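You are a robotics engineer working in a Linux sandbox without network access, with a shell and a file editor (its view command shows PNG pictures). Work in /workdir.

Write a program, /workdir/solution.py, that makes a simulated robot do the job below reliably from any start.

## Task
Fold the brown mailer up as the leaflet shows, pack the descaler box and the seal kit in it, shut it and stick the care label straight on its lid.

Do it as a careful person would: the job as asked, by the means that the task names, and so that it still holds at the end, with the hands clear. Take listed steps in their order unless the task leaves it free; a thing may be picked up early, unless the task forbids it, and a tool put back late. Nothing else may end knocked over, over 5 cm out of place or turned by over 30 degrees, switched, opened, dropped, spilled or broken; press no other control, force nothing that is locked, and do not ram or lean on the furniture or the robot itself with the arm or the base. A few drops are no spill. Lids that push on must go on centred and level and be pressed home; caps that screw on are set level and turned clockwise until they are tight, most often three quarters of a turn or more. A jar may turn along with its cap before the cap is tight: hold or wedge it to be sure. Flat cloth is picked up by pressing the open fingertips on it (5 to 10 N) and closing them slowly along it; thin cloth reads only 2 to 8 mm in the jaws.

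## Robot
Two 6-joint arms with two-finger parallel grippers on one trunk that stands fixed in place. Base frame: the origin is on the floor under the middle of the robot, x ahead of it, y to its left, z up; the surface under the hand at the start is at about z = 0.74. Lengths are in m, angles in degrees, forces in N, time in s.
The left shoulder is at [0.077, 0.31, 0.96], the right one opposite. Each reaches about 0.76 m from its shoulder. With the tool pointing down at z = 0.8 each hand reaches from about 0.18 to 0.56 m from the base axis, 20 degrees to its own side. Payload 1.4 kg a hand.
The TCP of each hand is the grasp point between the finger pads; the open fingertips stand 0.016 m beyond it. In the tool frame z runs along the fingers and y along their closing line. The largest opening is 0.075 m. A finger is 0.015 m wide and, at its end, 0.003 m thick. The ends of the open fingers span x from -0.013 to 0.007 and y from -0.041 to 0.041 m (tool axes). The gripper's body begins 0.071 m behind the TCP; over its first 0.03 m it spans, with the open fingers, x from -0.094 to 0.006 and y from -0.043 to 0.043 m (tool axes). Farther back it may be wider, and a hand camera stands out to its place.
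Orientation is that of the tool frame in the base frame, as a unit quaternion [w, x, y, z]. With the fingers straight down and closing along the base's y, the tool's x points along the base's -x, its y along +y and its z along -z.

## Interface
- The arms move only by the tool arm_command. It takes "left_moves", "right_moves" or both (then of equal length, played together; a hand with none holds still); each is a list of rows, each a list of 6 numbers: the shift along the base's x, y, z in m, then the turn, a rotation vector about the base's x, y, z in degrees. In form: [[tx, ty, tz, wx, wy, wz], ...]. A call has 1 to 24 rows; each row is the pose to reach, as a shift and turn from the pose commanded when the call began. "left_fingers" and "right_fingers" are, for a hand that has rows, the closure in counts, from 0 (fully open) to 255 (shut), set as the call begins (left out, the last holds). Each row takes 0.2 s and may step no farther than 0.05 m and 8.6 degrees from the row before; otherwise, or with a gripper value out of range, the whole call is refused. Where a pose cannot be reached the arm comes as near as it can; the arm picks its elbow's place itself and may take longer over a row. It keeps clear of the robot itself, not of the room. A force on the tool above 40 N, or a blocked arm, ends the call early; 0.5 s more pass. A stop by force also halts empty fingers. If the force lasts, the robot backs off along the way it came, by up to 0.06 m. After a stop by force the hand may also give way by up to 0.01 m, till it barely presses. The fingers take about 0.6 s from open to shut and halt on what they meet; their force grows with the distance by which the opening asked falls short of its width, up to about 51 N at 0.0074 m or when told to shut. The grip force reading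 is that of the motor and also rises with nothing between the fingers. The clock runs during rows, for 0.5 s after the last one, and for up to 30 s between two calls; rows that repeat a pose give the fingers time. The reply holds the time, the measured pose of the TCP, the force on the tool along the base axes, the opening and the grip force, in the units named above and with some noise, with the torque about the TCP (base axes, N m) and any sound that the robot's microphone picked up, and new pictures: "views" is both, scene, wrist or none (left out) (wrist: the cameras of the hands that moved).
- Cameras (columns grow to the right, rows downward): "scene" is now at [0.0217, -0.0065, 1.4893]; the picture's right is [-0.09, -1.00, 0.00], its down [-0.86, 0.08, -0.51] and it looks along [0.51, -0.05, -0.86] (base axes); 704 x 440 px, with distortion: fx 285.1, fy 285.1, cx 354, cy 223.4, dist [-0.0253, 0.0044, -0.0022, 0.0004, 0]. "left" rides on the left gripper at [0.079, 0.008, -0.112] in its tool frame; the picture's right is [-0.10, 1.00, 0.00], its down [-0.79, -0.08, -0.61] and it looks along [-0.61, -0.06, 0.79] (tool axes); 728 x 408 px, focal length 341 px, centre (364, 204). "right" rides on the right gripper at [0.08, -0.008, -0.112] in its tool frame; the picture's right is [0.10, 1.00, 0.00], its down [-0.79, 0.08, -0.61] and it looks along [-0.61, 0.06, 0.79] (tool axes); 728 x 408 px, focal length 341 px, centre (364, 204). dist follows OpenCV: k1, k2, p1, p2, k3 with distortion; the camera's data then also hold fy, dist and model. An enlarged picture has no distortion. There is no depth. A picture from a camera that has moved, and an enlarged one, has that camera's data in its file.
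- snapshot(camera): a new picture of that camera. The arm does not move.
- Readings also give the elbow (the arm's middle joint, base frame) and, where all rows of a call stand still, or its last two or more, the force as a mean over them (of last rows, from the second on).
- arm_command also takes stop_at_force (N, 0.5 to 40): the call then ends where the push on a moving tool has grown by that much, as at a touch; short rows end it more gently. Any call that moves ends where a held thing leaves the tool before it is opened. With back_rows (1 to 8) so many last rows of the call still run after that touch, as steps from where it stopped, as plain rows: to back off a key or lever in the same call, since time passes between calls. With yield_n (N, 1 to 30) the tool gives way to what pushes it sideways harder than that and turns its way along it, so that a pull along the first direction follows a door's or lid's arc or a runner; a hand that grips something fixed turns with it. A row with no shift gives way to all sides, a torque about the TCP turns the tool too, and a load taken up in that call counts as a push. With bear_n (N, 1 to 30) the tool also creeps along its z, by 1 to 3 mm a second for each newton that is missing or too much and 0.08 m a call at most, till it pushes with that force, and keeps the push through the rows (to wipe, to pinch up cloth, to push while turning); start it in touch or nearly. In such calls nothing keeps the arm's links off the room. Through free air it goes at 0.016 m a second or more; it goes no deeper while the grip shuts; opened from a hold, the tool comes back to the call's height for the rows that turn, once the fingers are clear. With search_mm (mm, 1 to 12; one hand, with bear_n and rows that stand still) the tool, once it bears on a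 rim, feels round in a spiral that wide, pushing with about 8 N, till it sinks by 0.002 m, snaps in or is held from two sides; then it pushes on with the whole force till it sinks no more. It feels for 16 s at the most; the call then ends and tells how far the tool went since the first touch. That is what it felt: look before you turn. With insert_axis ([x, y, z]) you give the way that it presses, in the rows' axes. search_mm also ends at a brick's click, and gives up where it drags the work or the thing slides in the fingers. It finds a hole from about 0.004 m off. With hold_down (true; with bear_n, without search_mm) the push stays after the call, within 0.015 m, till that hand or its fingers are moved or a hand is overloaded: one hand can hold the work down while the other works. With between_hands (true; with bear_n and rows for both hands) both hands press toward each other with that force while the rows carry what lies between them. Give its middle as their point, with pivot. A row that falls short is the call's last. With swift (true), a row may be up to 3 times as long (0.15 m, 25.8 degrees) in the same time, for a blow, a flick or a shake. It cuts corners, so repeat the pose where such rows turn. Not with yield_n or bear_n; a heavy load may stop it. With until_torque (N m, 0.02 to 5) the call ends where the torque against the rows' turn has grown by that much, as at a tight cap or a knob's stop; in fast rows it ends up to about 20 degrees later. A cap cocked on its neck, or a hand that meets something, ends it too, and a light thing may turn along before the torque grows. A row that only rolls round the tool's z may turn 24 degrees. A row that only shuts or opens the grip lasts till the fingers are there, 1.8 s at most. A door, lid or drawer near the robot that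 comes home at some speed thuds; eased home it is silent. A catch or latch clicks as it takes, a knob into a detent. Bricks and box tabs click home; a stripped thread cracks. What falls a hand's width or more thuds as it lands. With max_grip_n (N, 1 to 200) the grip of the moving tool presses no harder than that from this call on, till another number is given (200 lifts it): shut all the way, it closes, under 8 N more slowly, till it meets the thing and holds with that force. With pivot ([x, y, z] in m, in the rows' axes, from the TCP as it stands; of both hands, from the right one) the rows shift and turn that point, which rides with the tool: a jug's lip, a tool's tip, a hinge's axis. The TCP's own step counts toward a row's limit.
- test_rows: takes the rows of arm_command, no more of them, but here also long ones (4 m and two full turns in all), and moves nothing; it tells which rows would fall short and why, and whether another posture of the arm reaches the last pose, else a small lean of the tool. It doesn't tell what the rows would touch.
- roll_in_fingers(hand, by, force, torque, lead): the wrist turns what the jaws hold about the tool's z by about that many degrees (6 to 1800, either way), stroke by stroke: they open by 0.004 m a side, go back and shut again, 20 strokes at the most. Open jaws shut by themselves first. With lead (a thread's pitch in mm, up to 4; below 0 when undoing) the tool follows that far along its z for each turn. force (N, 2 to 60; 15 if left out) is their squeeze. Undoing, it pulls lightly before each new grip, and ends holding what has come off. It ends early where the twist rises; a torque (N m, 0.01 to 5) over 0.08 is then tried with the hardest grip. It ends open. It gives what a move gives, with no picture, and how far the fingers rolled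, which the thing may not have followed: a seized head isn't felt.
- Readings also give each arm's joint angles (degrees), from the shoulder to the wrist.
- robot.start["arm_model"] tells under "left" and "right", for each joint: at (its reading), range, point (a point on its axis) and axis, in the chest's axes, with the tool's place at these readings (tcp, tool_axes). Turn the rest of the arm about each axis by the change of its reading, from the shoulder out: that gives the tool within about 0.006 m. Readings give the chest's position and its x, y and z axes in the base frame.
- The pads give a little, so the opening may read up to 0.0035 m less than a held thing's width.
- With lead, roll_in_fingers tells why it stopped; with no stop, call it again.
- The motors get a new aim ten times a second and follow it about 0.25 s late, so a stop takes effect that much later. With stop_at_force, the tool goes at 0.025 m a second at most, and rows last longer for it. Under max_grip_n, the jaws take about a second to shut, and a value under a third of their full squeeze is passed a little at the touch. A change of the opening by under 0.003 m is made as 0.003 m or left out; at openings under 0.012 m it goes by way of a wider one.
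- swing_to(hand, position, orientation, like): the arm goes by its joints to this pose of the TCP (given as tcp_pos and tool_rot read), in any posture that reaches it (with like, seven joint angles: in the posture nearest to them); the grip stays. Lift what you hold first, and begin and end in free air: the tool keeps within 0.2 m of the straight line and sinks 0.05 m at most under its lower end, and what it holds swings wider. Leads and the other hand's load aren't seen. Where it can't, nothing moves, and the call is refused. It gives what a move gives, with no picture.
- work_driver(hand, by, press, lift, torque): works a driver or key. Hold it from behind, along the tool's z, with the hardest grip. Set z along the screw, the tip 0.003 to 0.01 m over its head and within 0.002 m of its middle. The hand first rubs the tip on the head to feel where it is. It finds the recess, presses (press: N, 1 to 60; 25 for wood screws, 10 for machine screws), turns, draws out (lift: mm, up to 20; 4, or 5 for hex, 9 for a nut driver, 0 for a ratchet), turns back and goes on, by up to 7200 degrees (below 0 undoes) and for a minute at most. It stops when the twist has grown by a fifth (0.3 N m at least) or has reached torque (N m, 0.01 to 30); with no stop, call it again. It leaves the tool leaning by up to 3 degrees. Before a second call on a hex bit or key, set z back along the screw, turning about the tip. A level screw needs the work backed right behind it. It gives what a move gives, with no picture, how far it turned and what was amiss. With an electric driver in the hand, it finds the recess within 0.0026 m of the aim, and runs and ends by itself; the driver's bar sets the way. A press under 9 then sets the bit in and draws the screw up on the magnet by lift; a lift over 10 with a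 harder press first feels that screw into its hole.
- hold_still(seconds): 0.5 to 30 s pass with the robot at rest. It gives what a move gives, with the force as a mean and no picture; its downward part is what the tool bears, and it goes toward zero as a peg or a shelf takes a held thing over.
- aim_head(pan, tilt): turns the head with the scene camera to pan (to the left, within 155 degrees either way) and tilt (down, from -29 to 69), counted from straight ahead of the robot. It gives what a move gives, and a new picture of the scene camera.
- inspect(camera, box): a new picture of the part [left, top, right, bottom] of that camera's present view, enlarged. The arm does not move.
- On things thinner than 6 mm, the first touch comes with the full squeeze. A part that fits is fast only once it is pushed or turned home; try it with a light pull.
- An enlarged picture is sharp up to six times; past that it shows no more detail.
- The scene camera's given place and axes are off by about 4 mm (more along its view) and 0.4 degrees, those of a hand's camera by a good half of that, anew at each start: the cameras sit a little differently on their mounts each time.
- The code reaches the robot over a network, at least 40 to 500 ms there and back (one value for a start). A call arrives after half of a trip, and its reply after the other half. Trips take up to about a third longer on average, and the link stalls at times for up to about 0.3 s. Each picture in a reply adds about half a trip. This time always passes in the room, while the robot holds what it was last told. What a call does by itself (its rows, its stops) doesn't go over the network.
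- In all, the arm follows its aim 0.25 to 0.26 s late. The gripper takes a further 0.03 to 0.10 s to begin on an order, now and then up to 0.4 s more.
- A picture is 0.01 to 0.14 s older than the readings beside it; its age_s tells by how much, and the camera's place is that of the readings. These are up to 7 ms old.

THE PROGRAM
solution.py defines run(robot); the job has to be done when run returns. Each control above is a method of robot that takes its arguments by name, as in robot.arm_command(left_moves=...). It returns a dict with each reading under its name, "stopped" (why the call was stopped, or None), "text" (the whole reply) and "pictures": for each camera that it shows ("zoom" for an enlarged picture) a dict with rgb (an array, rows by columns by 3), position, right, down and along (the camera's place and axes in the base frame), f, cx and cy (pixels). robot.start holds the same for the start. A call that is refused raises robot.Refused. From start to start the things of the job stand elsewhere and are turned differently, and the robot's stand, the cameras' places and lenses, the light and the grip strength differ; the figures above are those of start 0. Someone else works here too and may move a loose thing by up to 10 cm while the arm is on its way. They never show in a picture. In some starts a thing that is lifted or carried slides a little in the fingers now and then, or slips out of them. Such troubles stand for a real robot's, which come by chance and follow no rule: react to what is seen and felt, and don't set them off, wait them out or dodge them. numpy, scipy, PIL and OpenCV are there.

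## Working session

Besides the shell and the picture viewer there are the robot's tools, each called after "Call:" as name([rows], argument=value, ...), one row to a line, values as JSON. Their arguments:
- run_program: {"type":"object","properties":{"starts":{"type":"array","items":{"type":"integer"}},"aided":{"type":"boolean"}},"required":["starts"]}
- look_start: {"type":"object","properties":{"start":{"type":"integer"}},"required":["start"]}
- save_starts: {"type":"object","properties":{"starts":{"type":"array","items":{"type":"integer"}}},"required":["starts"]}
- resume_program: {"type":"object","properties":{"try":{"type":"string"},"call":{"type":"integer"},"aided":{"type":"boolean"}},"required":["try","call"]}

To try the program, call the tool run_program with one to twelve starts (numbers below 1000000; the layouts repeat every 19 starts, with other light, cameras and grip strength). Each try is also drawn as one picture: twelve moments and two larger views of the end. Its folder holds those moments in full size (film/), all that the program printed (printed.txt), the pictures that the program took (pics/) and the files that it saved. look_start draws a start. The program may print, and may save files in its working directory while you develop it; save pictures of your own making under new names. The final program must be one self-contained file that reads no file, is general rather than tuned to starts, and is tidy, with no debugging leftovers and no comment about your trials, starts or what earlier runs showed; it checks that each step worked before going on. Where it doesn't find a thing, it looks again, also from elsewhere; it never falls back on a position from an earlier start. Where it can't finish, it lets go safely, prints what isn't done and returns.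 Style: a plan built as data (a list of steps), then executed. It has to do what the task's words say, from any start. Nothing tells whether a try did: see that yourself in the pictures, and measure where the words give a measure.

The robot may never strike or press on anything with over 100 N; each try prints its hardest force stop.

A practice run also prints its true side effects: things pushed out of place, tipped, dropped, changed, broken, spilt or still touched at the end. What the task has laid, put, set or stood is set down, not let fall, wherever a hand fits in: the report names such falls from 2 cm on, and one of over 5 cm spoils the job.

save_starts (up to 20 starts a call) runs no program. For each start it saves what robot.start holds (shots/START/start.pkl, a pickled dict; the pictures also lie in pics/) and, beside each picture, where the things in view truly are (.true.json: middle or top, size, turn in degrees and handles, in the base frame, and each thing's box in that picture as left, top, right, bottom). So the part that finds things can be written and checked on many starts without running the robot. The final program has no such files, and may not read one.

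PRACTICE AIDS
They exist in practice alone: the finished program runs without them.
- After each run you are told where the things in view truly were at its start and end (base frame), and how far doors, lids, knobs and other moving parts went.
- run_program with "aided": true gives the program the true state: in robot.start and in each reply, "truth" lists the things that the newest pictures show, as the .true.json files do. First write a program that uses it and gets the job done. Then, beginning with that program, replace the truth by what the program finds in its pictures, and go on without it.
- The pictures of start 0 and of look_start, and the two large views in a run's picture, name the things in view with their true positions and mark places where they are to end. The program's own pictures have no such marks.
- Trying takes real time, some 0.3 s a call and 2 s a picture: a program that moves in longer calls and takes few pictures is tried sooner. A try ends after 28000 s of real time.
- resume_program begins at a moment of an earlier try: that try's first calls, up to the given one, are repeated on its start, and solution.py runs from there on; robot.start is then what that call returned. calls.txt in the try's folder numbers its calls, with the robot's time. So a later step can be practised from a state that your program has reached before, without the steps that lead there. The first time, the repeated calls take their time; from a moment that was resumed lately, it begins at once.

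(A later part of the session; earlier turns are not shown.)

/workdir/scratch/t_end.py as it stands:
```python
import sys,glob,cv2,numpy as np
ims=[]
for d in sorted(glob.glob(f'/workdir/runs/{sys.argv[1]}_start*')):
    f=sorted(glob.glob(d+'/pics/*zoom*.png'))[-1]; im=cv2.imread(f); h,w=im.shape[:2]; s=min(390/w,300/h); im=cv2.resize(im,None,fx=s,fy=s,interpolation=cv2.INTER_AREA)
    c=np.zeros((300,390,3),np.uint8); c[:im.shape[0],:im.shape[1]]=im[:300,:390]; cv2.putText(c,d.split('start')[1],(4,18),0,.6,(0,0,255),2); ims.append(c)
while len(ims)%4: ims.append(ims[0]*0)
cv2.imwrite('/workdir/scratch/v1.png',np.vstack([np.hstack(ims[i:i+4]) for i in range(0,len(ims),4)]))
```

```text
truly, parts that move: brown mailer left outer wall turns from 90 (shut) to 0 (open) degrees: -0 at the start, -0.6 to 90.6 on the way, 89.6 at the end; brown mailer left wall top turns from 90 (shut) to 0 (open) degrees: -0 at the start, -0 to 97.6 on the way, 94.9 at the end; brown mailer left back ear turns from 90 (shut) to 0 (open) degrees: 0 at the start, -29.8 to 170.1 on the way, 90 at the end; brown mailer left inner wall turns from 90 (shut) to 0 (open) degrees: -0 at the start, -0 to 109.7 on the way, 84.4 at the end; brown mailer left front ear turns from 90 (shut) to 0 (open) degrees: -0 at the start, -29.7 to 169 on the way, 89.8 at the end; brown mailer left lid wing turns from 90 (shut) to 0 (open) degrees: 0 at the start, -4.4 to 172 on the way, 97.9 at the end; brown mailer back wall turns from 90 (shut) to 0 (open) degrees: -0 at the start, -0 to 153.6 on the way, 91.1 at the end; brown mailer right front ear turns from 90 (shut) to 0 (open) degrees: -0 at the start, -29.7 to 167.8 on the way, 89.8 at the end
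The mailer is folded, packed, shut and labelled.

start 760: the program ran to its end; ended at 1344 s after 529 calls; force stops 0; side effects: none; picture: runs/137_start760/film.png
truly, at the start (base frame, m): brown mailer middle [0.326, -0.061, 0.741], turned -56.0 degrees; descaler box middle [0.409, 0.203, 0.757], turned -75.0 degrees; brown mailer inside top [0.329, -0.058, 0.742], turned -56.0 degrees; seal kit middle [0.489, 0.228, 0.757], turned -70.0 degrees; care label middle [0.295, -0.404, 0.815], turned -91.0 degrees; brown mailer right front ear middle [0.32, -0.183, 0.741], turned to -0.0 degrees (shut 90.0, open 0.0); brown mailer right outer wall middle [0.387, -0.152, 0.741], turned to -0.0 degrees (shut 90.0, open 0.0); brown mailer right wall top middle [0.405, -0.178, 0.741], turned to -0.0 degrees (shut 90.0, open 0.0); brown mailer right inner wall middle [0.422, -0.203, 0.741], turned to -0.0 degrees (shut 90.0, open 0.0); brown mailer front wall middle [0.264, -0.102, 0.741], turned to 0.0 degrees (shut 90.0, open 0.0); brown mailer right back ear middle [0.441, -0.101, 0.741], turned to 0.0 degrees (shut 90.0, open 0.0); brown mailer back wall middle [0.388, -0.019, 0.741], turned to -0.0 degrees (shut 90.0, open 0.0); label feeder middle [0.355, -0.405, 0.777], turned -91.0 degrees; brown mailer right lid wing middle [0.502, -0.055, 0.741], turned to 0.0 degrees (shut 90.0, open 0.0); brown mailer left front ear middle [0.21, -0.02, 0.741], turned to -0.0 degrees (shut 90.0, open 0.0); brown mailer lid middle [0.449, 0.023, 0.741], turned to -0.0 degrees (shut 90.0, open 0.0)
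truly, at the end (base frame, m): brown mailer middle [0.393, -0.056, 0.741], turned -79.0 degrees; seal kit middle [0.391, -0.028, 0.751], turned 10.0 degrees; care label middle [0.396, -0.076, 0.798], turned -81.0 degrees; label feeder middle [0.355, -0.405, 0.777], turned -91.0 degrees; trim ring middle [0.481, 0.44, 0.758], turned -90.0 degrees; trim ring middle [0.481, 0.37, 0.758], turned -90.0 degrees; panel dial middle [0.529, 0.44, 0.756], turned -90.0 degrees; panel dial rack middle [0.521, 0.405, 0.749], turned -90.0 degrees; panel dial middle [0.529, 0.37, 0.756], turned -90.0 degrees; care set board middle [0.44, 0.248, 0.744], turned -73.0 degrees; display bezel middle [0.569, 0.405, 0.753], turned -90.0 degrees; brown mailer right wall top middle [0.407, -0.133, 0.799], turned to 92.2 degrees (shut 90.0, open 0.0); brown mailer right front ear middle [0.381, -0.138, 0.768], turned to 89.8 degrees (shut 90.0, open 0.0); brown mailer right outer wall middle [0.408, -0.135, 0.77], turned to 89.6 degrees (shut 90.0, open 0.0); brown mailer right inner wall middle [0.407, -0.13, 0.771], turned to 87.1 degrees (shut 90.0, open 0.0); fascia middle [0.641, 0.5, 0.76], turned -90.0 degrees
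truly, parts that move: brown mailer right front ear turns from 90 (shut) to 0 (open) degrees: -0 at the start, -31.6 to 167.6 on the way, 89.8 at the end; brown mailer right outer wall turns from 90 (shut) to 0 (open) degrees: -0 at the start, -0.4 to 90.5 on the way, 89.6 at the end; brown mailer right wall top turns from 90 (shut) to 0 (open) degrees: -0 at the start, -0 to 102.9 on the way, 92.2 at the end; brown mailer right inner wall turns from 90 (shut) to 0 (open) degrees: -0 at the start, -0 to 107.8 on the way, 87.1 at the end; brown mailer front wall turns from 90 (shut) to 0 (open) degrees: 0 at the start, 0 to 154.4 on the way, 89.3 at the end; brown mailer right back ear turns from 90 (shut) to 0 (open) degrees: 0 at the start, -14.4 to 166.9 on the way, 90 at the end; brown mailer back wall turns from 90 (shut) to 0 (open) degrees: -0 at the start, -0 to 147.8 on the way, 91.1 at the end; brown mailer right lid wing turns from 90 (shut) to 0 (open) degrees: 0 at the start, -37.6 to 172 on the way, 97.9 at the end
The mailer is folded, packed, shut and labelled.

start 761: the program ran to its end; ended at 1208 s after 485 calls; force stops 0; side effects: none; picture: runs/137_start761/film.png
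truly, at the start (base frame, m): brown mailer middle [0.408, -0.038, 0.741], turned -104.0 degrees; descaler box middle [0.562, 0.267, 0.757], turned 16.0 degrees; brown mailer inside top [0.412, -0.039, 0.742], turned -104.0 degrees; seal kit middle [0.535, 0.347, 0.757], turned 21.0 degrees; care label middle [0.431, -0.333, 0.815], turned -98.0 degrees; brown mailer left front ear middle [0.36, 0.074, 0.741], turned to -0.0 degrees (shut 90.0, open 0.0); brown mailer right front ear middle [0.314, -0.116, 0.741], turned to -0.0 degrees (shut 90.0, open 0.0); brown mailer right outer wall middle [0.382, -0.145, 0.741], turned to -0.0 degrees (shut 90.0, open 0.0); brown mailer right wall top middle [0.375, -0.176, 0.741], turned to -0.0 degrees (shut 90.0, open 0.0); brown mailer left wall top middle [0.442, 0.099, 0.741], turned to -0.0 degrees (shut 90.0, open 0.0); brown mailer left outer wall middle [0.434, 0.069, 0.741], turned to -0.0 degrees (shut 90.0, open 0.0); brown mailer right inner wall middle [0.368, -0.205, 0.741], turned to -0.0 degrees (shut 90.0, open 0.0); brown mailer left inner wall middle [0.449, 0.129, 0.741], turned to -0.0 degrees (shut 90.0, open 0.0); brown mailer front wall middle [0.336, -0.021, 0.741], turned to 0.0 degrees (shut 90.0, open 0.0); brown mailer right back ear middle [0.456, -0.151, 0.741], turned to 0.0 degrees (shut 90.0, open 0.0); brown mailer left back ear middle [0.503, 0.04, 0.741], turned to 0.0 degrees (shut 90.0, open 0.0)
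truly, at the end (base frame, m): brown mailer middle [0.391, 0.015, 0.741], turned -81.0 degrees; seal kit middle [0.392, 0.039, 0.751], turned 9.0 degrees; care label middle [0.393, -0.005, 0.798], turned -81.0 degrees; label feeder middle [0.491, -0.342, 0.777], turned -98.0 degrees; trim ring middle [0.581, 0.47, 0.758], turned -90.0 degrees; trim ring middle [0.581, 0.54, 0.758], turned -90.0 degrees; care set board middle [0.548, 0.307, 0.744], turned 19.0 degrees; panel dial rack middle [0.621, 0.505, 0.749], turned -90.0 degrees; panel dial middle [0.629, 0.47, 0.756], turned -90.0 degrees; panel dial middle [0.629, 0.54, 0.756], turned -90.0 degrees; brown mailer left wall top middle [0.379, 0.093, 0.799], turned to 95.0 degrees (shut 90.0, open 0.0); brown mailer left outer wall middle [0.379, 0.095, 0.77], turned to 89.6 degrees (shut 90.0, open 0.0); brown mailer left front ear middle [0.353, 0.089, 0.768], turned to 89.9 degrees (shut 90.0, open 0.0); brown mailer left inner wall middle [0.38, 0.09, 0.77], turned to 84.3 degrees (shut 90.0, open 0.0); brown mailer left lid wing middle [0.381, 0.084, 0.776], turned to 98.0 degrees (shut 90.0, open 0.0); display bezel middle [0.669, 0.505, 0.753], turned -90.0 degrees
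truly, parts that move: brown mailer left front ear turns from 90 (shut) to 0 (open) degrees: -0 at the start, -27.7 to 170.8 on the way, 89.9 at the end; brown mailer right front ear turns from 90 (shut) to 0 (open) degrees: -0 at the start, -27.7 to 172 on the way, 90 at the end; brown mailer right outer wall turns from 90 (shut) to 0 (open) degrees: -0 at the start, -0.2 to 90.5 on the way, 89.6 at the end; brown mailer right wall top turns from 90 (shut) to 0 (open) degrees: -0 at the start, -0 to 102.6 on the way, 90.5 at the end; brown mailer left wall top turns from 90 (shut) to 0 (open) degrees: -0 at the start, -0 to 97.1 on the way, 95 at the end; brown mailer left outer wall turns from 90 (shut) to 0 (open) degrees: -0 at the start, -0.3 to 90.5 on the way, 89.6 at the end; brown mailer right inner wall turns from 90 (shut) to 0 (open) degrees: -0 at the start, -0 to 106.7 on the way, 88.7 at the end; brown mailer left inner wall turns from 90 (shut) to 0 (open) degrees: -0 at the start, -0 to 108.8 on the way, 84.3 at the end
The mailer is folded, packed, shut and labelled.

start 762: the program ran to its end; ended at 1152 s after 480 calls; force stops 0; side effects: none; picture: runs/137_start762/film.png
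truly, at the start (base frame, m): brown mailer middle [0.33, -0.107, 0.741], turned -94.0 degrees; descaler box middle [0.275, 0.246, 0.757], turned -111.0 degrees; brown mailer inside top [0.334, -0.107, 0.742], turned -94.0 degrees; seal kit middle [0.355, 0.22, 0.757], turned -106.0 degrees; care label middle [0.321, -0.427, 0.815], turned -99.0 degrees; brown mailer left inner wall middle [0.342, 0.065, 0.741], turned to -0.0 degrees (shut 90.0, open 0.0); brown mailer left wall top middle [0.34, 0.034, 0.741], turned to -0.0 degrees (shut 90.0, open 0.0); brown mailer left outer wall middle [0.338, 0.003, 0.741], turned to -0.0 degrees (shut 90.0, open 0.0); brown mailer left front ear middle [0.264, -0.004, 0.741], turned to -0.0 degrees (shut 90.0, open 0.0); care set board middle [0.315, 0.233, 0.744], turned -108.0 degrees; brown mailer left back ear middle [0.41, -0.014, 0.741], turned to 0.0 degrees (shut 90.0, open 0.0); brown mailer front wall middle [0.256, -0.102, 0.741], turned to 0.0 degrees (shut 90.0, open 0.0); brown mailer right outer wall middle [0.323, -0.217, 0.741], turned to -0.0 degrees (shut 90.0, open 0.0); brown mailer right front ear middle [0.25, -0.2, 0.741], turned to -0.0 degrees (shut 90.0, open 0.0); brown mailer right wall top middle [0.32, -0.248, 0.741], turned to -0.0 degrees (shut 90.0, open 0.0); brown mailer back wall middle [0.405, -0.112, 0.741], turned to -0.0 degrees (shut 90.0, open 0.0)
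truly, at the end (base frame, m): brown mailer middle [0.386, -0.059, 0.741], turned -79.0 degrees; seal kit middle [0.381, -0.03, 0.751], turned -170.0 degrees; care label middle [0.388, -0.079, 0.798], turned -79.0 degrees; label feeder middle [0.381, -0.437, 0.777], turned -99.0 degrees; trim ring middle [0.481, 0.44, 0.758], turned -90.0 degrees; trim ring middle [0.481, 0.37, 0.758], turned -90.0 degrees; care set board middle [0.315, 0.233, 0.744], turned -108.0 degrees; panel dial middle [0.529, 0.44, 0.756], turned -90.0 degrees; panel dial rack middle [0.521, 0.405, 0.749], turned -90.0 degrees; panel dial middle [0.529, 0.37, 0.756], turned -90.0 degrees; display bezel middle [0.569, 0.405, 0.753], turned -90.0 degrees; brown mailer right wall top middle [0.401, -0.136, 0.799], turned to 90.6 degrees (shut 90.0, open 0.0); brown mailer right front ear middle [0.375, -0.141, 0.768], turned to 89.8 degrees (shut 90.0, open 0.0); brown mailer right outer wall middle [0.402, -0.138, 0.77], turned to 89.6 degrees (shut 90.0, open 0.0); brown mailer right inner wall middle [0.401, -0.133, 0.771], turned to 88.7 degrees (shut 90.0, open 0.0); brown mailer right lid wing middle [0.4, -0.127, 0.776], turned to 97.6 degrees (shut 90.0, open 0.0)
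truly, parts that move: brown mailer left inner wall turns from 90 (shut) to 0 (open) degrees: -0 at the start, -0 to 109.5 on the way, 87.1 at the end; brown mailer left wall top turns from 90 (shut) to 0 (open) degrees: -0 at the start, -0 to 99.7 on the way, 92.1 at the end; brown mailer left outer wall turns from 90 (shut) to 0 (open) degrees: -0 at the start, -0.4 to 90.5 on the way, 89.6 at the end; brown mailer left front ear turns from 90 (shut) to 0 (open) degrees: -0 at the start, -33.1 to 168.9 on the way, 89.8 at the end; brown mailer left back ear turns from 90 (shut) to 0 (open) degrees: 0 at the start, -17.5 to 164 on the way, 89.9 at the end; brown mailer front wall turns from 90 (shut) to 0 (open) degrees: 0 at the start, 0 to 154.7 on the way, 89.3 at the end; brown mailer right outer wall turns from 90 (shut) to 0 (open) degrees: -0 at the start, -0.1 to 90.5 on the way, 89.6 at the end; brown mailer right front ear turns from 90 (shut) to 0 (open) degrees: -0 at the start, -33.1 to 168.6 on the way, 89.8 at the end
The mailer is folded, packed, shut and labelled.

start 763: the program ran to its end; ended at 1122 s after 477 calls; force stops 0; side effects: none; picture: runs/137_start763/film.png
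truly, at the start (base frame, m): brown mailer middle [0.454, -0.038, 0.741], turned -109.0 degrees; descaler box middle [0.484, 0.392, 0.757], turned -164.0 degrees; brown mailer inside top [0.458, -0.039, 0.742], turned -109.0 degrees; seal kit middle [0.51, 0.312, 0.757], turned -159.0 degrees; care label middle [0.539, -0.341, 0.815], turned -83.0 degrees; brown mailer right front ear middle [0.353, -0.106, 0.741], turned to -0.0 degrees (shut 90.0, open 0.0); brown mailer right wall top middle [0.408, -0.171, 0.741], turned to -0.0 degrees (shut 90.0, open 0.0); brown mailer right outer wall middle [0.418, -0.141, 0.741], turned to -0.0 degrees (shut 90.0, open 0.0); brown mailer right inner wall middle [0.398, -0.2, 0.741], turned to -0.0 degrees (shut 90.0, open 0.0); brown mailer front wall middle [0.383, -0.013, 0.741], turned to 0.0 degrees (shut 90.0, open 0.0); brown mailer right back ear middle [0.491, -0.154, 0.741], turned to 0.0 degrees (shut 90.0, open 0.0); brown mailer back wall middle [0.525, -0.062, 0.741], turned to -0.0 degrees (shut 90.0, open 0.0); brown mailer left front ear middle [0.417, 0.079, 0.741], turned to -0.0 degrees (shut 90.0, open 0.0); brown mailer right lid wing middle [0.564, -0.175, 0.741], turned to 0.0 degrees (shut 90.0, open 0.0); brown mailer left outer wall middle [0.49, 0.066, 0.741], turned to -0.0 degrees (shut 90.0, open 0.0); care set board middle [0.497, 0.352, 0.744], turned -162.0 degrees
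truly, at the end (base frame, m): brown mailer middle [0.434, -0.015, 0.741], turned -75.0 degrees; seal kit middle [0.429, 0.012, 0.751], turned -166.0 degrees; care label middle [0.441, -0.035, 0.798], turned -76.0 degrees; care set board middle [0.497, 0.352, 0.744], turned -162.0 degrees; label feeder middle [0.598, -0.334, 0.777], turned -83.0 degrees; trim ring middle [0.631, 0.47, 0.758], turned -90.0 degrees; trim ring middle [0.631, 0.54, 0.758], turned -90.0 degrees; brown mailer right front ear middle [0.428, -0.098, 0.768], turned to 89.9 degrees (shut 90.0, open 0.0); brown mailer right wall top middle [0.453, -0.091, 0.799], turned to 90.1 degrees (shut 90.0, open 0.0); panel dial rack middle [0.671, 0.505, 0.749], turned -90.0 degrees; panel dial middle [0.679, 0.47, 0.756], turned -90.0 degrees; brown mailer right outer wall middle [0.454, -0.093, 0.77], turned to 89.6 degrees (shut 90.0, open 0.0)
truly, parts that move: brown mailer right front ear turns from 90 (shut) to 0 (open) degrees: -0 at the start, -27.5 to 172 on the way, 89.9 at the end; brown mailer right wall top turns from 90 (shut) to 0 (open) degrees: -0 at the start, -0 to 103.5 on the way, 90.1 at the end; brown mailer right outer wall turns from 90 (shut) to 0 (open) degrees: -0 at the start, -0.2 to 90.5 on the way, 89.6 at the end; brown mailer right inner wall turns from 90 (shut) to 0 (open) degrees: -0 at the start, -0 to 107.3 on the way, 89.2 at the end; brown mailer front wall turns from 90 (shut) to 0 (open) degrees: 0 at the start, 0 to 153.4 on the way, 89.3 at the end; brown mailer right back ear turns from 90 (shut) to 0 (open) degrees: 0 at the start, -27.5 to 168.5 on the way, 90 at the end; brown mailer back wall turns from 90 (shut) to 0 (open) degrees: -0 at the start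, -0 to 152.9 on the way, 91.1 at the end; brown mailer left front ear turns from 90 (shut) to 0 (open) degrees: -0 at the start, -27.5 to 169.3 on the way, 89.8 at the end
The mailer is folded, packed, shut and labelled.

start 765: the program ran to its end; ended at 1150 s after 486 calls; force stops 0; side effects: none; picture: runs/137_start765/film.png
truly, at the start (base frame, m): brown mailer middle [0.375, 0.059, 0.741], turned -96.0 degrees; descaler box middle [0.374, 0.29, 0.759], turned -8.0 degrees; brown mailer inside top [0.379, 0.058, 0.742], turned -96.0 degrees; seal kit middle [0.382, 0.373, 0.758], turned -3.0 degrees; care label middle [0.474, -0.271, 0.815], turned -115.0 degrees; brown mailer right front ear middle [0.292, -0.03, 0.741], turned to -0.0 degrees (shut 90.0, open 0.0); care set board middle [0.378, 0.331, 0.745], turned -6.0 degrees; brown mailer left inner wall middle [0.395, 0.23, 0.741], turned to -0.1 degrees (shut 90.0, open 0.0); brown mailer right outer wall middle [0.363, -0.05, 0.741], turned to -0.0 degrees (shut 90.0, open 0.0); brown mailer right wall top middle [0.36, -0.082, 0.741], turned to 0.0 degrees (shut 90.0, open 0.0); brown mailer left wall top middle [0.391, 0.199, 0.741], turned to -0.1 degrees (shut 90.0, open 0.0); brown mailer front wall middle [0.301, 0.067, 0.741], turned to 0.0 degrees (shut 90.0, open 0.0); brown mailer left front ear middle [0.314, 0.165, 0.741], turned to -0.0 degrees (shut 90.0, open 0.0); brown mailer right inner wall middle [0.356, -0.112, 0.741], turned to 0.0 degrees (shut 90.0, open 0.0); brown mailer left outer wall middle [0.388, 0.168, 0.741], turned to 0.1 degrees (shut 90.0, open 0.0); brown mailer right back ear middle [0.437, -0.047, 0.741], turned to -0.0 degrees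 (shut 90.0, open 0.0)
truly, at the end (base frame, m): brown mailer middle [0.411, 0.014, 0.741], turned -71.0 degrees; seal kit middle [0.405, 0.041, 0.751], turned 18.0 degrees; care label middle [0.418, -0.005, 0.798], turned -71.0 degrees; care set board middle [0.379, 0.36, 0.744], turned -6.0 degrees; trim ring middle [0.531, 0.47, 0.758], turned -90.0 degrees; trim ring middle [0.531, 0.54, 0.758], turned -90.0 degrees; label feeder middle [0.528, -0.296, 0.777], turned -115.0 degrees; panel dial middle [0.579, 0.47, 0.756], turned -90.0 degrees; panel dial rack middle [0.571, 0.505, 0.749], turned -90.0 degrees; panel dial middle [0.579, 0.54, 0.756], turned -90.0 degrees; display bezel middle [0.619, 0.505, 0.753], turned -90.0 degrees; brown mailer left wall top middle [0.385, 0.088, 0.799], turned to 94.7 degrees (shut 90.0, open 0.0); brown mailer left outer wall middle [0.384, 0.09, 0.77], turned to 89.6 degrees (shut 90.0, open 0.0); brown mailer left inner wall middle [0.386, 0.085, 0.77], turned to 84.5 degrees (shut 90.0, open 0.0); brown mailer left front ear middle [0.36, 0.079, 0.768], turned to 89.9 degrees (shut 90.0, open 0.0); brown mailer left lid wing middle [0.388, 0.08, 0.776], turned to 97.2 degrees (shut 90.0, open 0.0)
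truly, parts that move: brown mailer right front ear turns from 90 (shut) to 0 (open) degrees: -0 at the start, -25.7 to 169.3 on the way, 89.9 at the end; brown mailer left inner wall turns from 90 (shut) to 0 (open) degrees: -0.1 at the start, -0.1 to 110.6 on the way, 84.5 at the end; brown mailer right outer wall turns from 90 (shut) to 0 (open) degrees: -0 at the start, -0.2 to 90.5 on the way, 89.6 at the end; brown mailer right wall top turns from 90 (shut) to 0 (open) degrees: 0 at the start, 0 to 102.7 on the way, 94.6 at the end; brown mailer left wall top turns from 90 (shut) to 0 (open) degrees: -0.1 at the start, -0.1 to 99 on the way, 94.7 at the end; brown mailer front wall turns from 90 (shut) to 0 (open) degrees: 0 at the start, 0 to 152 on the way, 89.3 at the end; brown mailer left front ear turns from 90 (shut) to 0 (open) degrees: -0 at the start, -25.7 to 171.1 on the way, 89.9 at the end; brown mailer right inner wall turns from 90 (shut) to 0 (open) degrees: 0 at the start, 0 to 109.8 on the way, 84.7 at the end
The mailer is folded, packed, shut and labelled.

start 766: the program ran to its end; ended at 1163 s after 498 calls; force stops 0; side effects: none; picture: runs/137_start766/film.png
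truly, at the start (base frame, m): brown mailer middle [0.416, 0.016, 0.741], turned -106.0 degrees; descaler box middle [0.398, 0.265, 0.758], turned -105.0 degrees; brown mailer inside top [0.42, 0.015, 0.742], turned -106.0 degrees; seal kit middle [0.48, 0.248, 0.758], turned -100.0 degrees; care label middle [0.523, -0.354, 0.815], turned -107.0 degrees; brown mailer right front ear middle [0.319, -0.059, 0.741], turned to 0.0 degrees (shut 90.0, open 0.0); brown mailer left front ear middle [0.372, 0.13, 0.741], turned to -0.0 degrees (shut 90.0, open 0.0); brown mailer right wall top middle [0.377, -0.12, 0.741], turned to -0.0 degrees (shut 90.0, open 0.0); brown mailer right outer wall middle [0.386, -0.09, 0.741], turned to 0.0 degrees (shut 90.0, open 0.0); brown mailer right inner wall middle [0.369, -0.15, 0.741], turned to -0.0 degrees (shut 90.0, open 0.0); brown mailer front wall middle [0.344, 0.036, 0.741], turned to 0.0 degrees (shut 90.0, open 0.0); brown mailer left outer wall middle [0.446, 0.122, 0.741], turned to 0.1 degrees (shut 90.0, open 0.0); brown mailer right back ear middle [0.459, -0.099, 0.741], turned to 0.0 degrees (shut 90.0, open 0.0); brown mailer left wall top middle [0.454, 0.152, 0.741], turned to -0.1 degrees (shut 90.0, open 0.0); brown mailer left inner wall middle [0.462, 0.181, 0.741], turned to -0.1 degrees (shut 90.0, open 0.0); care set board middle [0.439, 0.256, 0.745], turned -102.0 degrees
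truly, at the end (base frame, m): brown mailer middle [0.41, -0.032, 0.741], turned -76.0 degrees; seal kit middle [0.407, -0.002, 0.751], turned -167.0 degrees; care label middle [0.415, -0.054, 0.798], turned -76.0 degrees; care set board middle [0.447, 0.291, 0.744], turned -102.0 degrees; trim ring middle [0.581, 0.49, 0.758], turned -90.0 degrees; trim ring middle [0.581, 0.42, 0.758], turned -90.0 degrees; label feeder middle [0.58, -0.372, 0.777], turned -107.0 degrees; panel dial rack middle [0.621, 0.455, 0.749], turned -90.0 degrees; panel dial middle [0.629, 0.49, 0.756], turned -90.0 degrees; panel dial middle [0.629, 0.42, 0.756], turned -90.0 degrees; brown mailer right front ear middle [0.403, -0.115, 0.768], turned to 89.9 degrees (shut 90.0, open 0.0); brown mailer right wall top middle [0.429, -0.109, 0.799], turned to 90.0 degrees (shut 90.0, open 0.0); brown mailer right outer wall middle [0.429, -0.111, 0.77], turned to 89.6 degrees (shut 90.0, open 0.0); brown mailer right inner wall middle [0.428, -0.106, 0.771], turned to 89.3 degrees (shut 90.0, open 0.0); brown mailer right lid wing middle [0.427, -0.1, 0.776], turned to 97.4 degrees (shut 90.0, open 0.0); display bezel middle [0.669, 0.455, 0.753], turned -90.0 degrees
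truly, parts that move: brown mailer right front ear turns from 90 (shut) to 0 (open) degrees: 0 at the start, -27.5 to 172 on the way, 89.9 at the end; brown mailer left front ear turns from 90 (shut) to 0 (open) degrees: -0 at the start, -27.5 to 168.4 on the way, 89.8 at the end; brown mailer right wall top turns from 90 (shut) to 0 (open) degrees: -0 at the start, -0 to 103.2 on the way, 90 at the end; brown mailer right outer wall turns from 90 (shut) to 0 (open) degrees: 0 at the start, -0.2 to 90.5 on the way, 89.6 at the end; brown mailer right inner wall turns from 90 (shut) to 0 (open) degrees: -0 at the start, -0 to 108.9 on the way, 89.3 at the end; brown mailer front wall turns from 90 (shut) to 0 (open) degrees: 0 at the start, 0 to 153.1 on the way, 89.3 at the end; brown mailer left outer wall turns from 90 (shut) to 0 (open) degrees: 0.1 at the start, -0.2 to 90.6 on the way, 89.6 at the end; brown mailer right back ear turns from 90 (shut) to 0 (open) degrees: 0 at the start, -29.5 to 166.7 on the way, 90 at the end
The mailer is folded, packed, shut and labelled.

start 767: the program ran to its end; ended at 1168 s after 498 calls; force stops 0; side effects: none; picture: runs/137_start767/film.png
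truly, at the start (base frame, m): brown mailer middle [0.383, -0.033, 0.741], turned -57.0 degrees; descaler box middle [0.499, 0.327, 0.757], turned 82.0 degrees; brown mailer inside top [0.387, -0.031, 0.742], turned -57.0 degrees; seal kit middle [0.415, 0.335, 0.757], turned 88.0 degrees; care label middle [0.389, -0.364, 0.815], turned -62.0 degrees; brown mailer front wall middle [0.321, -0.074, 0.741], turned to 0.0 degrees (shut 90.0, open 0.0); brown mailer right front ear middle [0.376, -0.155, 0.741], turned to -0.0 degrees (shut 90.0, open 0.0); brown mailer left front ear middle [0.268, 0.009, 0.741], turned to -0.0 degrees (shut 90.0, open 0.0); brown mailer right outer wall middle [0.444, -0.125, 0.741], turned to -0.0 degrees (shut 90.0, open 0.0); brown mailer right wall top middle [0.461, -0.151, 0.741], turned to -0.0 degrees (shut 90.0, open 0.0); brown mailer left inner wall middle [0.289, 0.11, 0.741], turned to -0.0 degrees (shut 90.0, open 0.0); brown mailer left outer wall middle [0.323, 0.059, 0.741], turned to -0.0 degrees (shut 90.0, open 0.0); brown mailer left wall top middle [0.306, 0.085, 0.741], turned to -0.0 degrees (shut 90.0, open 0.0); brown mailer back wall middle [0.446, 0.008, 0.741], turned to -0.0 degrees (shut 90.0, open 0.0); brown mailer right inner wall middle [0.478, -0.177, 0.741], turned to -0.0 degrees (shut 90.0, open 0.0); brown mailer right back ear middle [0.499, -0.075, 0.741], turned to 0.0 degrees (shut 90.0, open 0.0)
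truly, at the end (base frame, m): brown mailer middle [0.426, 0.051, 0.741], turned -61.0 degrees; seal kit middle [0.416, 0.074, 0.751], turned 31.0 degrees; care label middle [0.437, 0.034, 0.798], turned -63.0 degrees; label feeder middle [0.442, -0.336, 0.777], turned -62.0 degrees; care set board middle [0.457, 0.331, 0.744], turned 85.0 degrees; trim ring middle [0.581, 0.47, 0.758], turned -90.0 degrees; trim ring middle [0.581, 0.54, 0.758], turned -90.0 degrees; brown mailer left wall top middle [0.388, 0.12, 0.799], turned to 96.0 degrees (shut 90.0, open 0.0); brown mailer left outer wall middle [0.387, 0.122, 0.77], turned to 89.6 degrees (shut 90.0, open 0.0); panel dial rack middle [0.621, 0.505, 0.749], turned -90.0 degrees; panel dial middle [0.629, 0.47, 0.756], turned -90.0 degrees; brown mailer left inner wall middle [0.389, 0.117, 0.77], turned to 83.2 degrees (shut 90.0, open 0.0); brown mailer left lid wing middle [0.393, 0.112, 0.776], turned to 97.3 degrees (shut 90.0, open 0.0); brown mailer left front ear middle [0.365, 0.107, 0.768], turned to 89.9 degrees (shut 90.0, open 0.0); panel dial middle [0.629, 0.54, 0.756], turned -90.0 degrees; display bezel middle [0.669, 0.505, 0.753], turned -90.0 degrees
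truly, parts that move: brown mailer front wall turns from 90 (shut) to 0 (open) degrees: 0 at the start, 0 to 151.9 on the way, 89.3 at the end; brown mailer right front ear turns from 90 (shut) to 0 (open) degrees: -0 at the start, -25.7 to 170.7 on the way, 89.9 at the end; brown mailer left front ear turns from 90 (shut) to 0 (open) degrees: -0 at the start, -25.7 to 168.8 on the way, 89.9 at the end; brown mailer right outer wall turns from 90 (shut) to 0 (open) degrees: -0 at the start, -0.2 to 90.5 on the way, 89.6 at the end; brown mailer right wall top turns from 90 (shut) to 0 (open) degrees: -0 at the start, -0 to 102.3 on the way, 94.7 at the end; brown mailer left inner wall turns from 90 (shut) to 0 (open) degrees: -0 at the start, -0 to 109.2 on the way, 83.2 at the end; brown mailer left outer wall turns from 90 (shut) to 0 (open) degrees: -0 at the start, -0.3 to 90.4 on the way, 89.6 at the end; brown mailer left wall top turns from 90 (shut) to 0 (open) degrees: -0 at the start, -0 to 98.4 on the way, 96 at the end
The mailer is folded, packed, shut and labelled.

start 768: the program ran to its end; ended at 1300 s after 487 calls; force stops 0; side effects: none; picture: runs/137_start768/film.png
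truly, at the start (base frame, m): brown mailer middle [0.401, -0.092, 0.741], turned -111.0 degrees; descaler box middle [0.488, 0.298, 0.757], turned -79.0 degrees; brown mailer inside top [0.405, -0.094, 0.742], turned -111.0 degrees; seal kit middle [0.57, 0.318, 0.757], turned -74.0 degrees; care label middle [0.465, -0.409, 0.815], turned -83.0 degrees; brown mailer right outer wall middle [0.361, -0.195, 0.741], turned to -0.0 degrees (shut 90.0, open 0.0); brown mailer right wall top middle [0.35, -0.224, 0.741], turned to -0.0 degrees (shut 90.0, open 0.0); brown mailer right front ear middle [0.297, -0.158, 0.741], turned to -0.0 degrees (shut 90.0, open 0.0); brown mailer right inner wall middle [0.339, -0.253, 0.741], turned to -0.0 degrees (shut 90.0, open 0.0); brown mailer right back ear middle [0.434, -0.21, 0.741], turned to 0.0 degrees (shut 90.0, open 0.0); brown mailer front wall middle [0.331, -0.065, 0.741], turned to 0.0 degrees (shut 90.0, open 0.0); brown mailer back wall middle [0.471, -0.119, 0.741], turned to -0.0 degrees (shut 90.0, open 0.0); brown mailer right lid wing middle [0.506, -0.234, 0.741], turned to 0.0 degrees (shut 90.0, open 0.0); brown mailer lid middle [0.54, -0.146, 0.741], turned to -0.0 degrees (shut 90.0, open 0.0); brown mailer left front ear middle [0.368, 0.026, 0.741], turned to -0.0 degrees (shut 90.0, open 0.0); brown mailer left outer wall middle [0.441, 0.01, 0.741], turned to -0.0 degrees (shut 90.0, open 0.0)
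truly, at the end (base frame, m): brown mailer middle [0.427, -0.038, 0.741], turned -80.0 degrees; seal kit middle [0.421, -0.012, 0.751], turned 10.0 degrees; care label middle [0.432, -0.06, 0.798], turned -81.0 degrees; label feeder middle [0.525, -0.402, 0.777], turned -83.0 degrees; care set board middle [0.529, 0.308, 0.744], turned -76.0 degrees; trim ring middle [0.581, 0.49, 0.758], turned -90.0 degrees; trim ring middle [0.581, 0.42, 0.758], turned -90.0 degrees; panel dial rack middle [0.621, 0.455, 0.749], turned -90.0 degrees; panel dial middle [0.629, 0.49, 0.756], turned -90.0 degrees; panel dial middle [0.629, 0.42, 0.756], turned -90.0 degrees; brown mailer right front ear middle [0.414, -0.12, 0.768], turned to 89.9 degrees (shut 90.0, open 0.0); brown mailer right wall top middle [0.441, -0.116, 0.799], turned to 92.0 degrees (shut 90.0, open 0.0); brown mailer right outer wall middle [0.441, -0.118, 0.77], turned to 89.6 degrees (shut 90.0, open 0.0); brown mailer right inner wall middle [0.44, -0.113, 0.771], turned to 87.3 degrees (shut 90.0, open 0.0); brown mailer right lid wing middle [0.439, -0.106, 0.776], turned to 98.3 degrees (shut 90.0, open 0.0); display bezel middle [0.669, 0.455, 0.753], turned -90.0 degrees
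truly, parts that move: brown mailer right outer wall turns from 90 (shut) to 0 (open) degrees: -0 at the start, -0.1 to 90.4 on the way, 89.6 at the end; brown mailer right wall top turns from 90 (shut) to 0 (open) degrees: -0 at the start, -0 to 103.5 on the way, 92 at the end; brown mailer right front ear turns from 90 (shut) to 0 (open) degrees: -0 at the start, -27.5 to 170 on the way, 89.9 at the end; brown mailer right inner wall turns from 90 (shut) to 0 (open) degrees: -0 at the start, -0 to 110.2 on the way, 87.3 at the end; brown mailer right back ear turns from 90 (shut) to 0 (open) degrees: 0 at the start, -12.3 to 168.4 on the way, 90 at the end; brown mailer front wall turns from 90 (shut) to 0 (open) degrees: 0 at the start, 0 to 153 on the way, 89.3 at the end; brown mailer back wall turns from 90 (shut) to 0 (open) degrees: -0 at the start, -0 to 146.8 on the way, 91.1 at the end; brown mailer right lid wing turns from 90 (shut) to 0 (open) degrees: 0 at the start, -37.6 to 172 on the way, 98.3 at the end
The mailer is folded, packed, shut and labelled.

start 772: the program ran to its end; ended at 1193 s after 510 calls; force stops 0; side effects: none; picture: runs/137_start772/film.png
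truly, at the start (base frame, m): brown mailer middle [0.467, -0.096, 0.741], turned -123.0 degrees; descaler box middle [0.576, 0.266, 0.757], turned -173.0 degrees; brown mailer inside top [0.47, -0.098, 0.742], turned -123.0 degrees; seal kit middle [0.589, 0.183, 0.757], turned -168.0 degrees; care label middle [0.466, -0.467, 0.815], turned -83.0 degrees; brown mailer right inner wall middle [0.374, -0.24, 0.741], turned to -0.0 degrees (shut 90.0, open 0.0); brown mailer right wall top middle [0.39, -0.215, 0.741], turned to -0.0 degrees (shut 90.0, open 0.0); brown mailer right outer wall middle [0.407, -0.188, 0.741], turned to -0.0 degrees (shut 90.0, open 0.0); brown mailer right front ear middle [0.352, -0.139, 0.741], turned to -0.0 degrees (shut 90.0, open 0.0); brown mailer left front ear middle [0.458, 0.026, 0.741], turned to -0.0 degrees (shut 90.0, open 0.0); brown mailer front wall middle [0.404, -0.055, 0.741], turned to 0.0 degrees (shut 90.0, open 0.0); brown mailer right back ear middle [0.475, -0.218, 0.741], turned to 0.0 degrees (shut 90.0, open 0.0); brown mailer left outer wall middle [0.526, -0.003, 0.741], turned to -0.0 degrees (shut 90.0, open 0.0); brown mailer left wall top middle [0.543, 0.023, 0.741], turned to -0.0 degrees (shut 90.0, open 0.0); brown mailer left inner wall middle [0.56, 0.049, 0.741], turned to -0.0 degrees (shut 90.0, open 0.0); brown mailer back wall middle [0.53, -0.136, 0.741], turned to -0.0 degrees (shut 90.0, open 0.0)
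truly, at the end (base frame, m): brown mailer middle [0.427, -0.043, 0.741], turned -79.0 degrees; seal kit middle [0.425, -0.016, 0.751], turned -170.0 degrees; care label middle [0.43, -0.063, 0.798], turned -81.0 degrees; label feeder middle [0.525, -0.46, 0.777], turned -83.0 degrees; trim ring middle [0.631, 0.44, 0.758], turned -90.0 degrees; brown mailer right front ear middle [0.416, -0.126, 0.768], turned to 89.9 degrees (shut 90.0, open 0.0); trim ring middle [0.631, 0.37, 0.758], turned -90.0 degrees; brown mailer right wall top middle [0.442, -0.121, 0.799], turned to 94.7 degrees (shut 90.0, open 0.0); brown mailer right outer wall middle [0.443, -0.123, 0.77], turned to 89.6 degrees (shut 90.0, open 0.0); brown mailer right inner wall middle [0.442, -0.118, 0.77], turned to 84.6 degrees (shut 90.0, open 0.0); brown mailer right lid wing middle [0.441, -0.112, 0.776], turned to 96.2 degrees (shut 90.0, open 0.0); care set board middle [0.582, 0.224, 0.744], turned -171.0 degrees; panel dial middle [0.679, 0.44, 0.756], turned -90.0 degrees; panel dial rack middle [0.671, 0.405, 0.749], turned -90.0 degrees
truly, parts that move: brown mailer right inner wall turns from 90 (shut) to 0 (open) degrees: -0 at the start, -0 to 109.9 on the way, 84.6 at the end; brown mailer right wall top turns from 90 (shut) to 0 (open) degrees: -0 at the start, -0 to 103.6 on the way, 94.7 at the end; brown mailer right outer wall turns from 90 (shut) to 0 (open) degrees: -0 at the start, -0.4 to 90.5 on the way, 89.6 at the end; brown mailer right front ear turns from 90 (shut) to 0 (open) degrees: -0 at the start, -35 to 171.8 on the way, 89.9 at the end; brown mailer left front ear turns from 90 (shut) to 0 (open) degrees: -0 at the start, -35.1 to 167.5 on the way, 89.8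 at the end; brown mailer front wall turns from 90 (shut) to 0 (open) degrees: 0 at the start, 0 to 155.1 on the way, 89.3 at the end; brown mailer right back ear turns from 90 (shut) to 0 (open) degrees: 0 at the start, -27.7 to 166 on the way, 90 at the end; brown mailer left outer wall turns from 90 (shut) to 0 (open) degrees: -0 at the start, -0.4 to 90.5 on the way, 89.6 at the end
The mailer is folded, packed, shut and labelled.
```

```bash
cd /workdir; cp solution.py scratch/solution_final_137.py; python3 scratch/t_end.py 137
```

```text
(no output)
```

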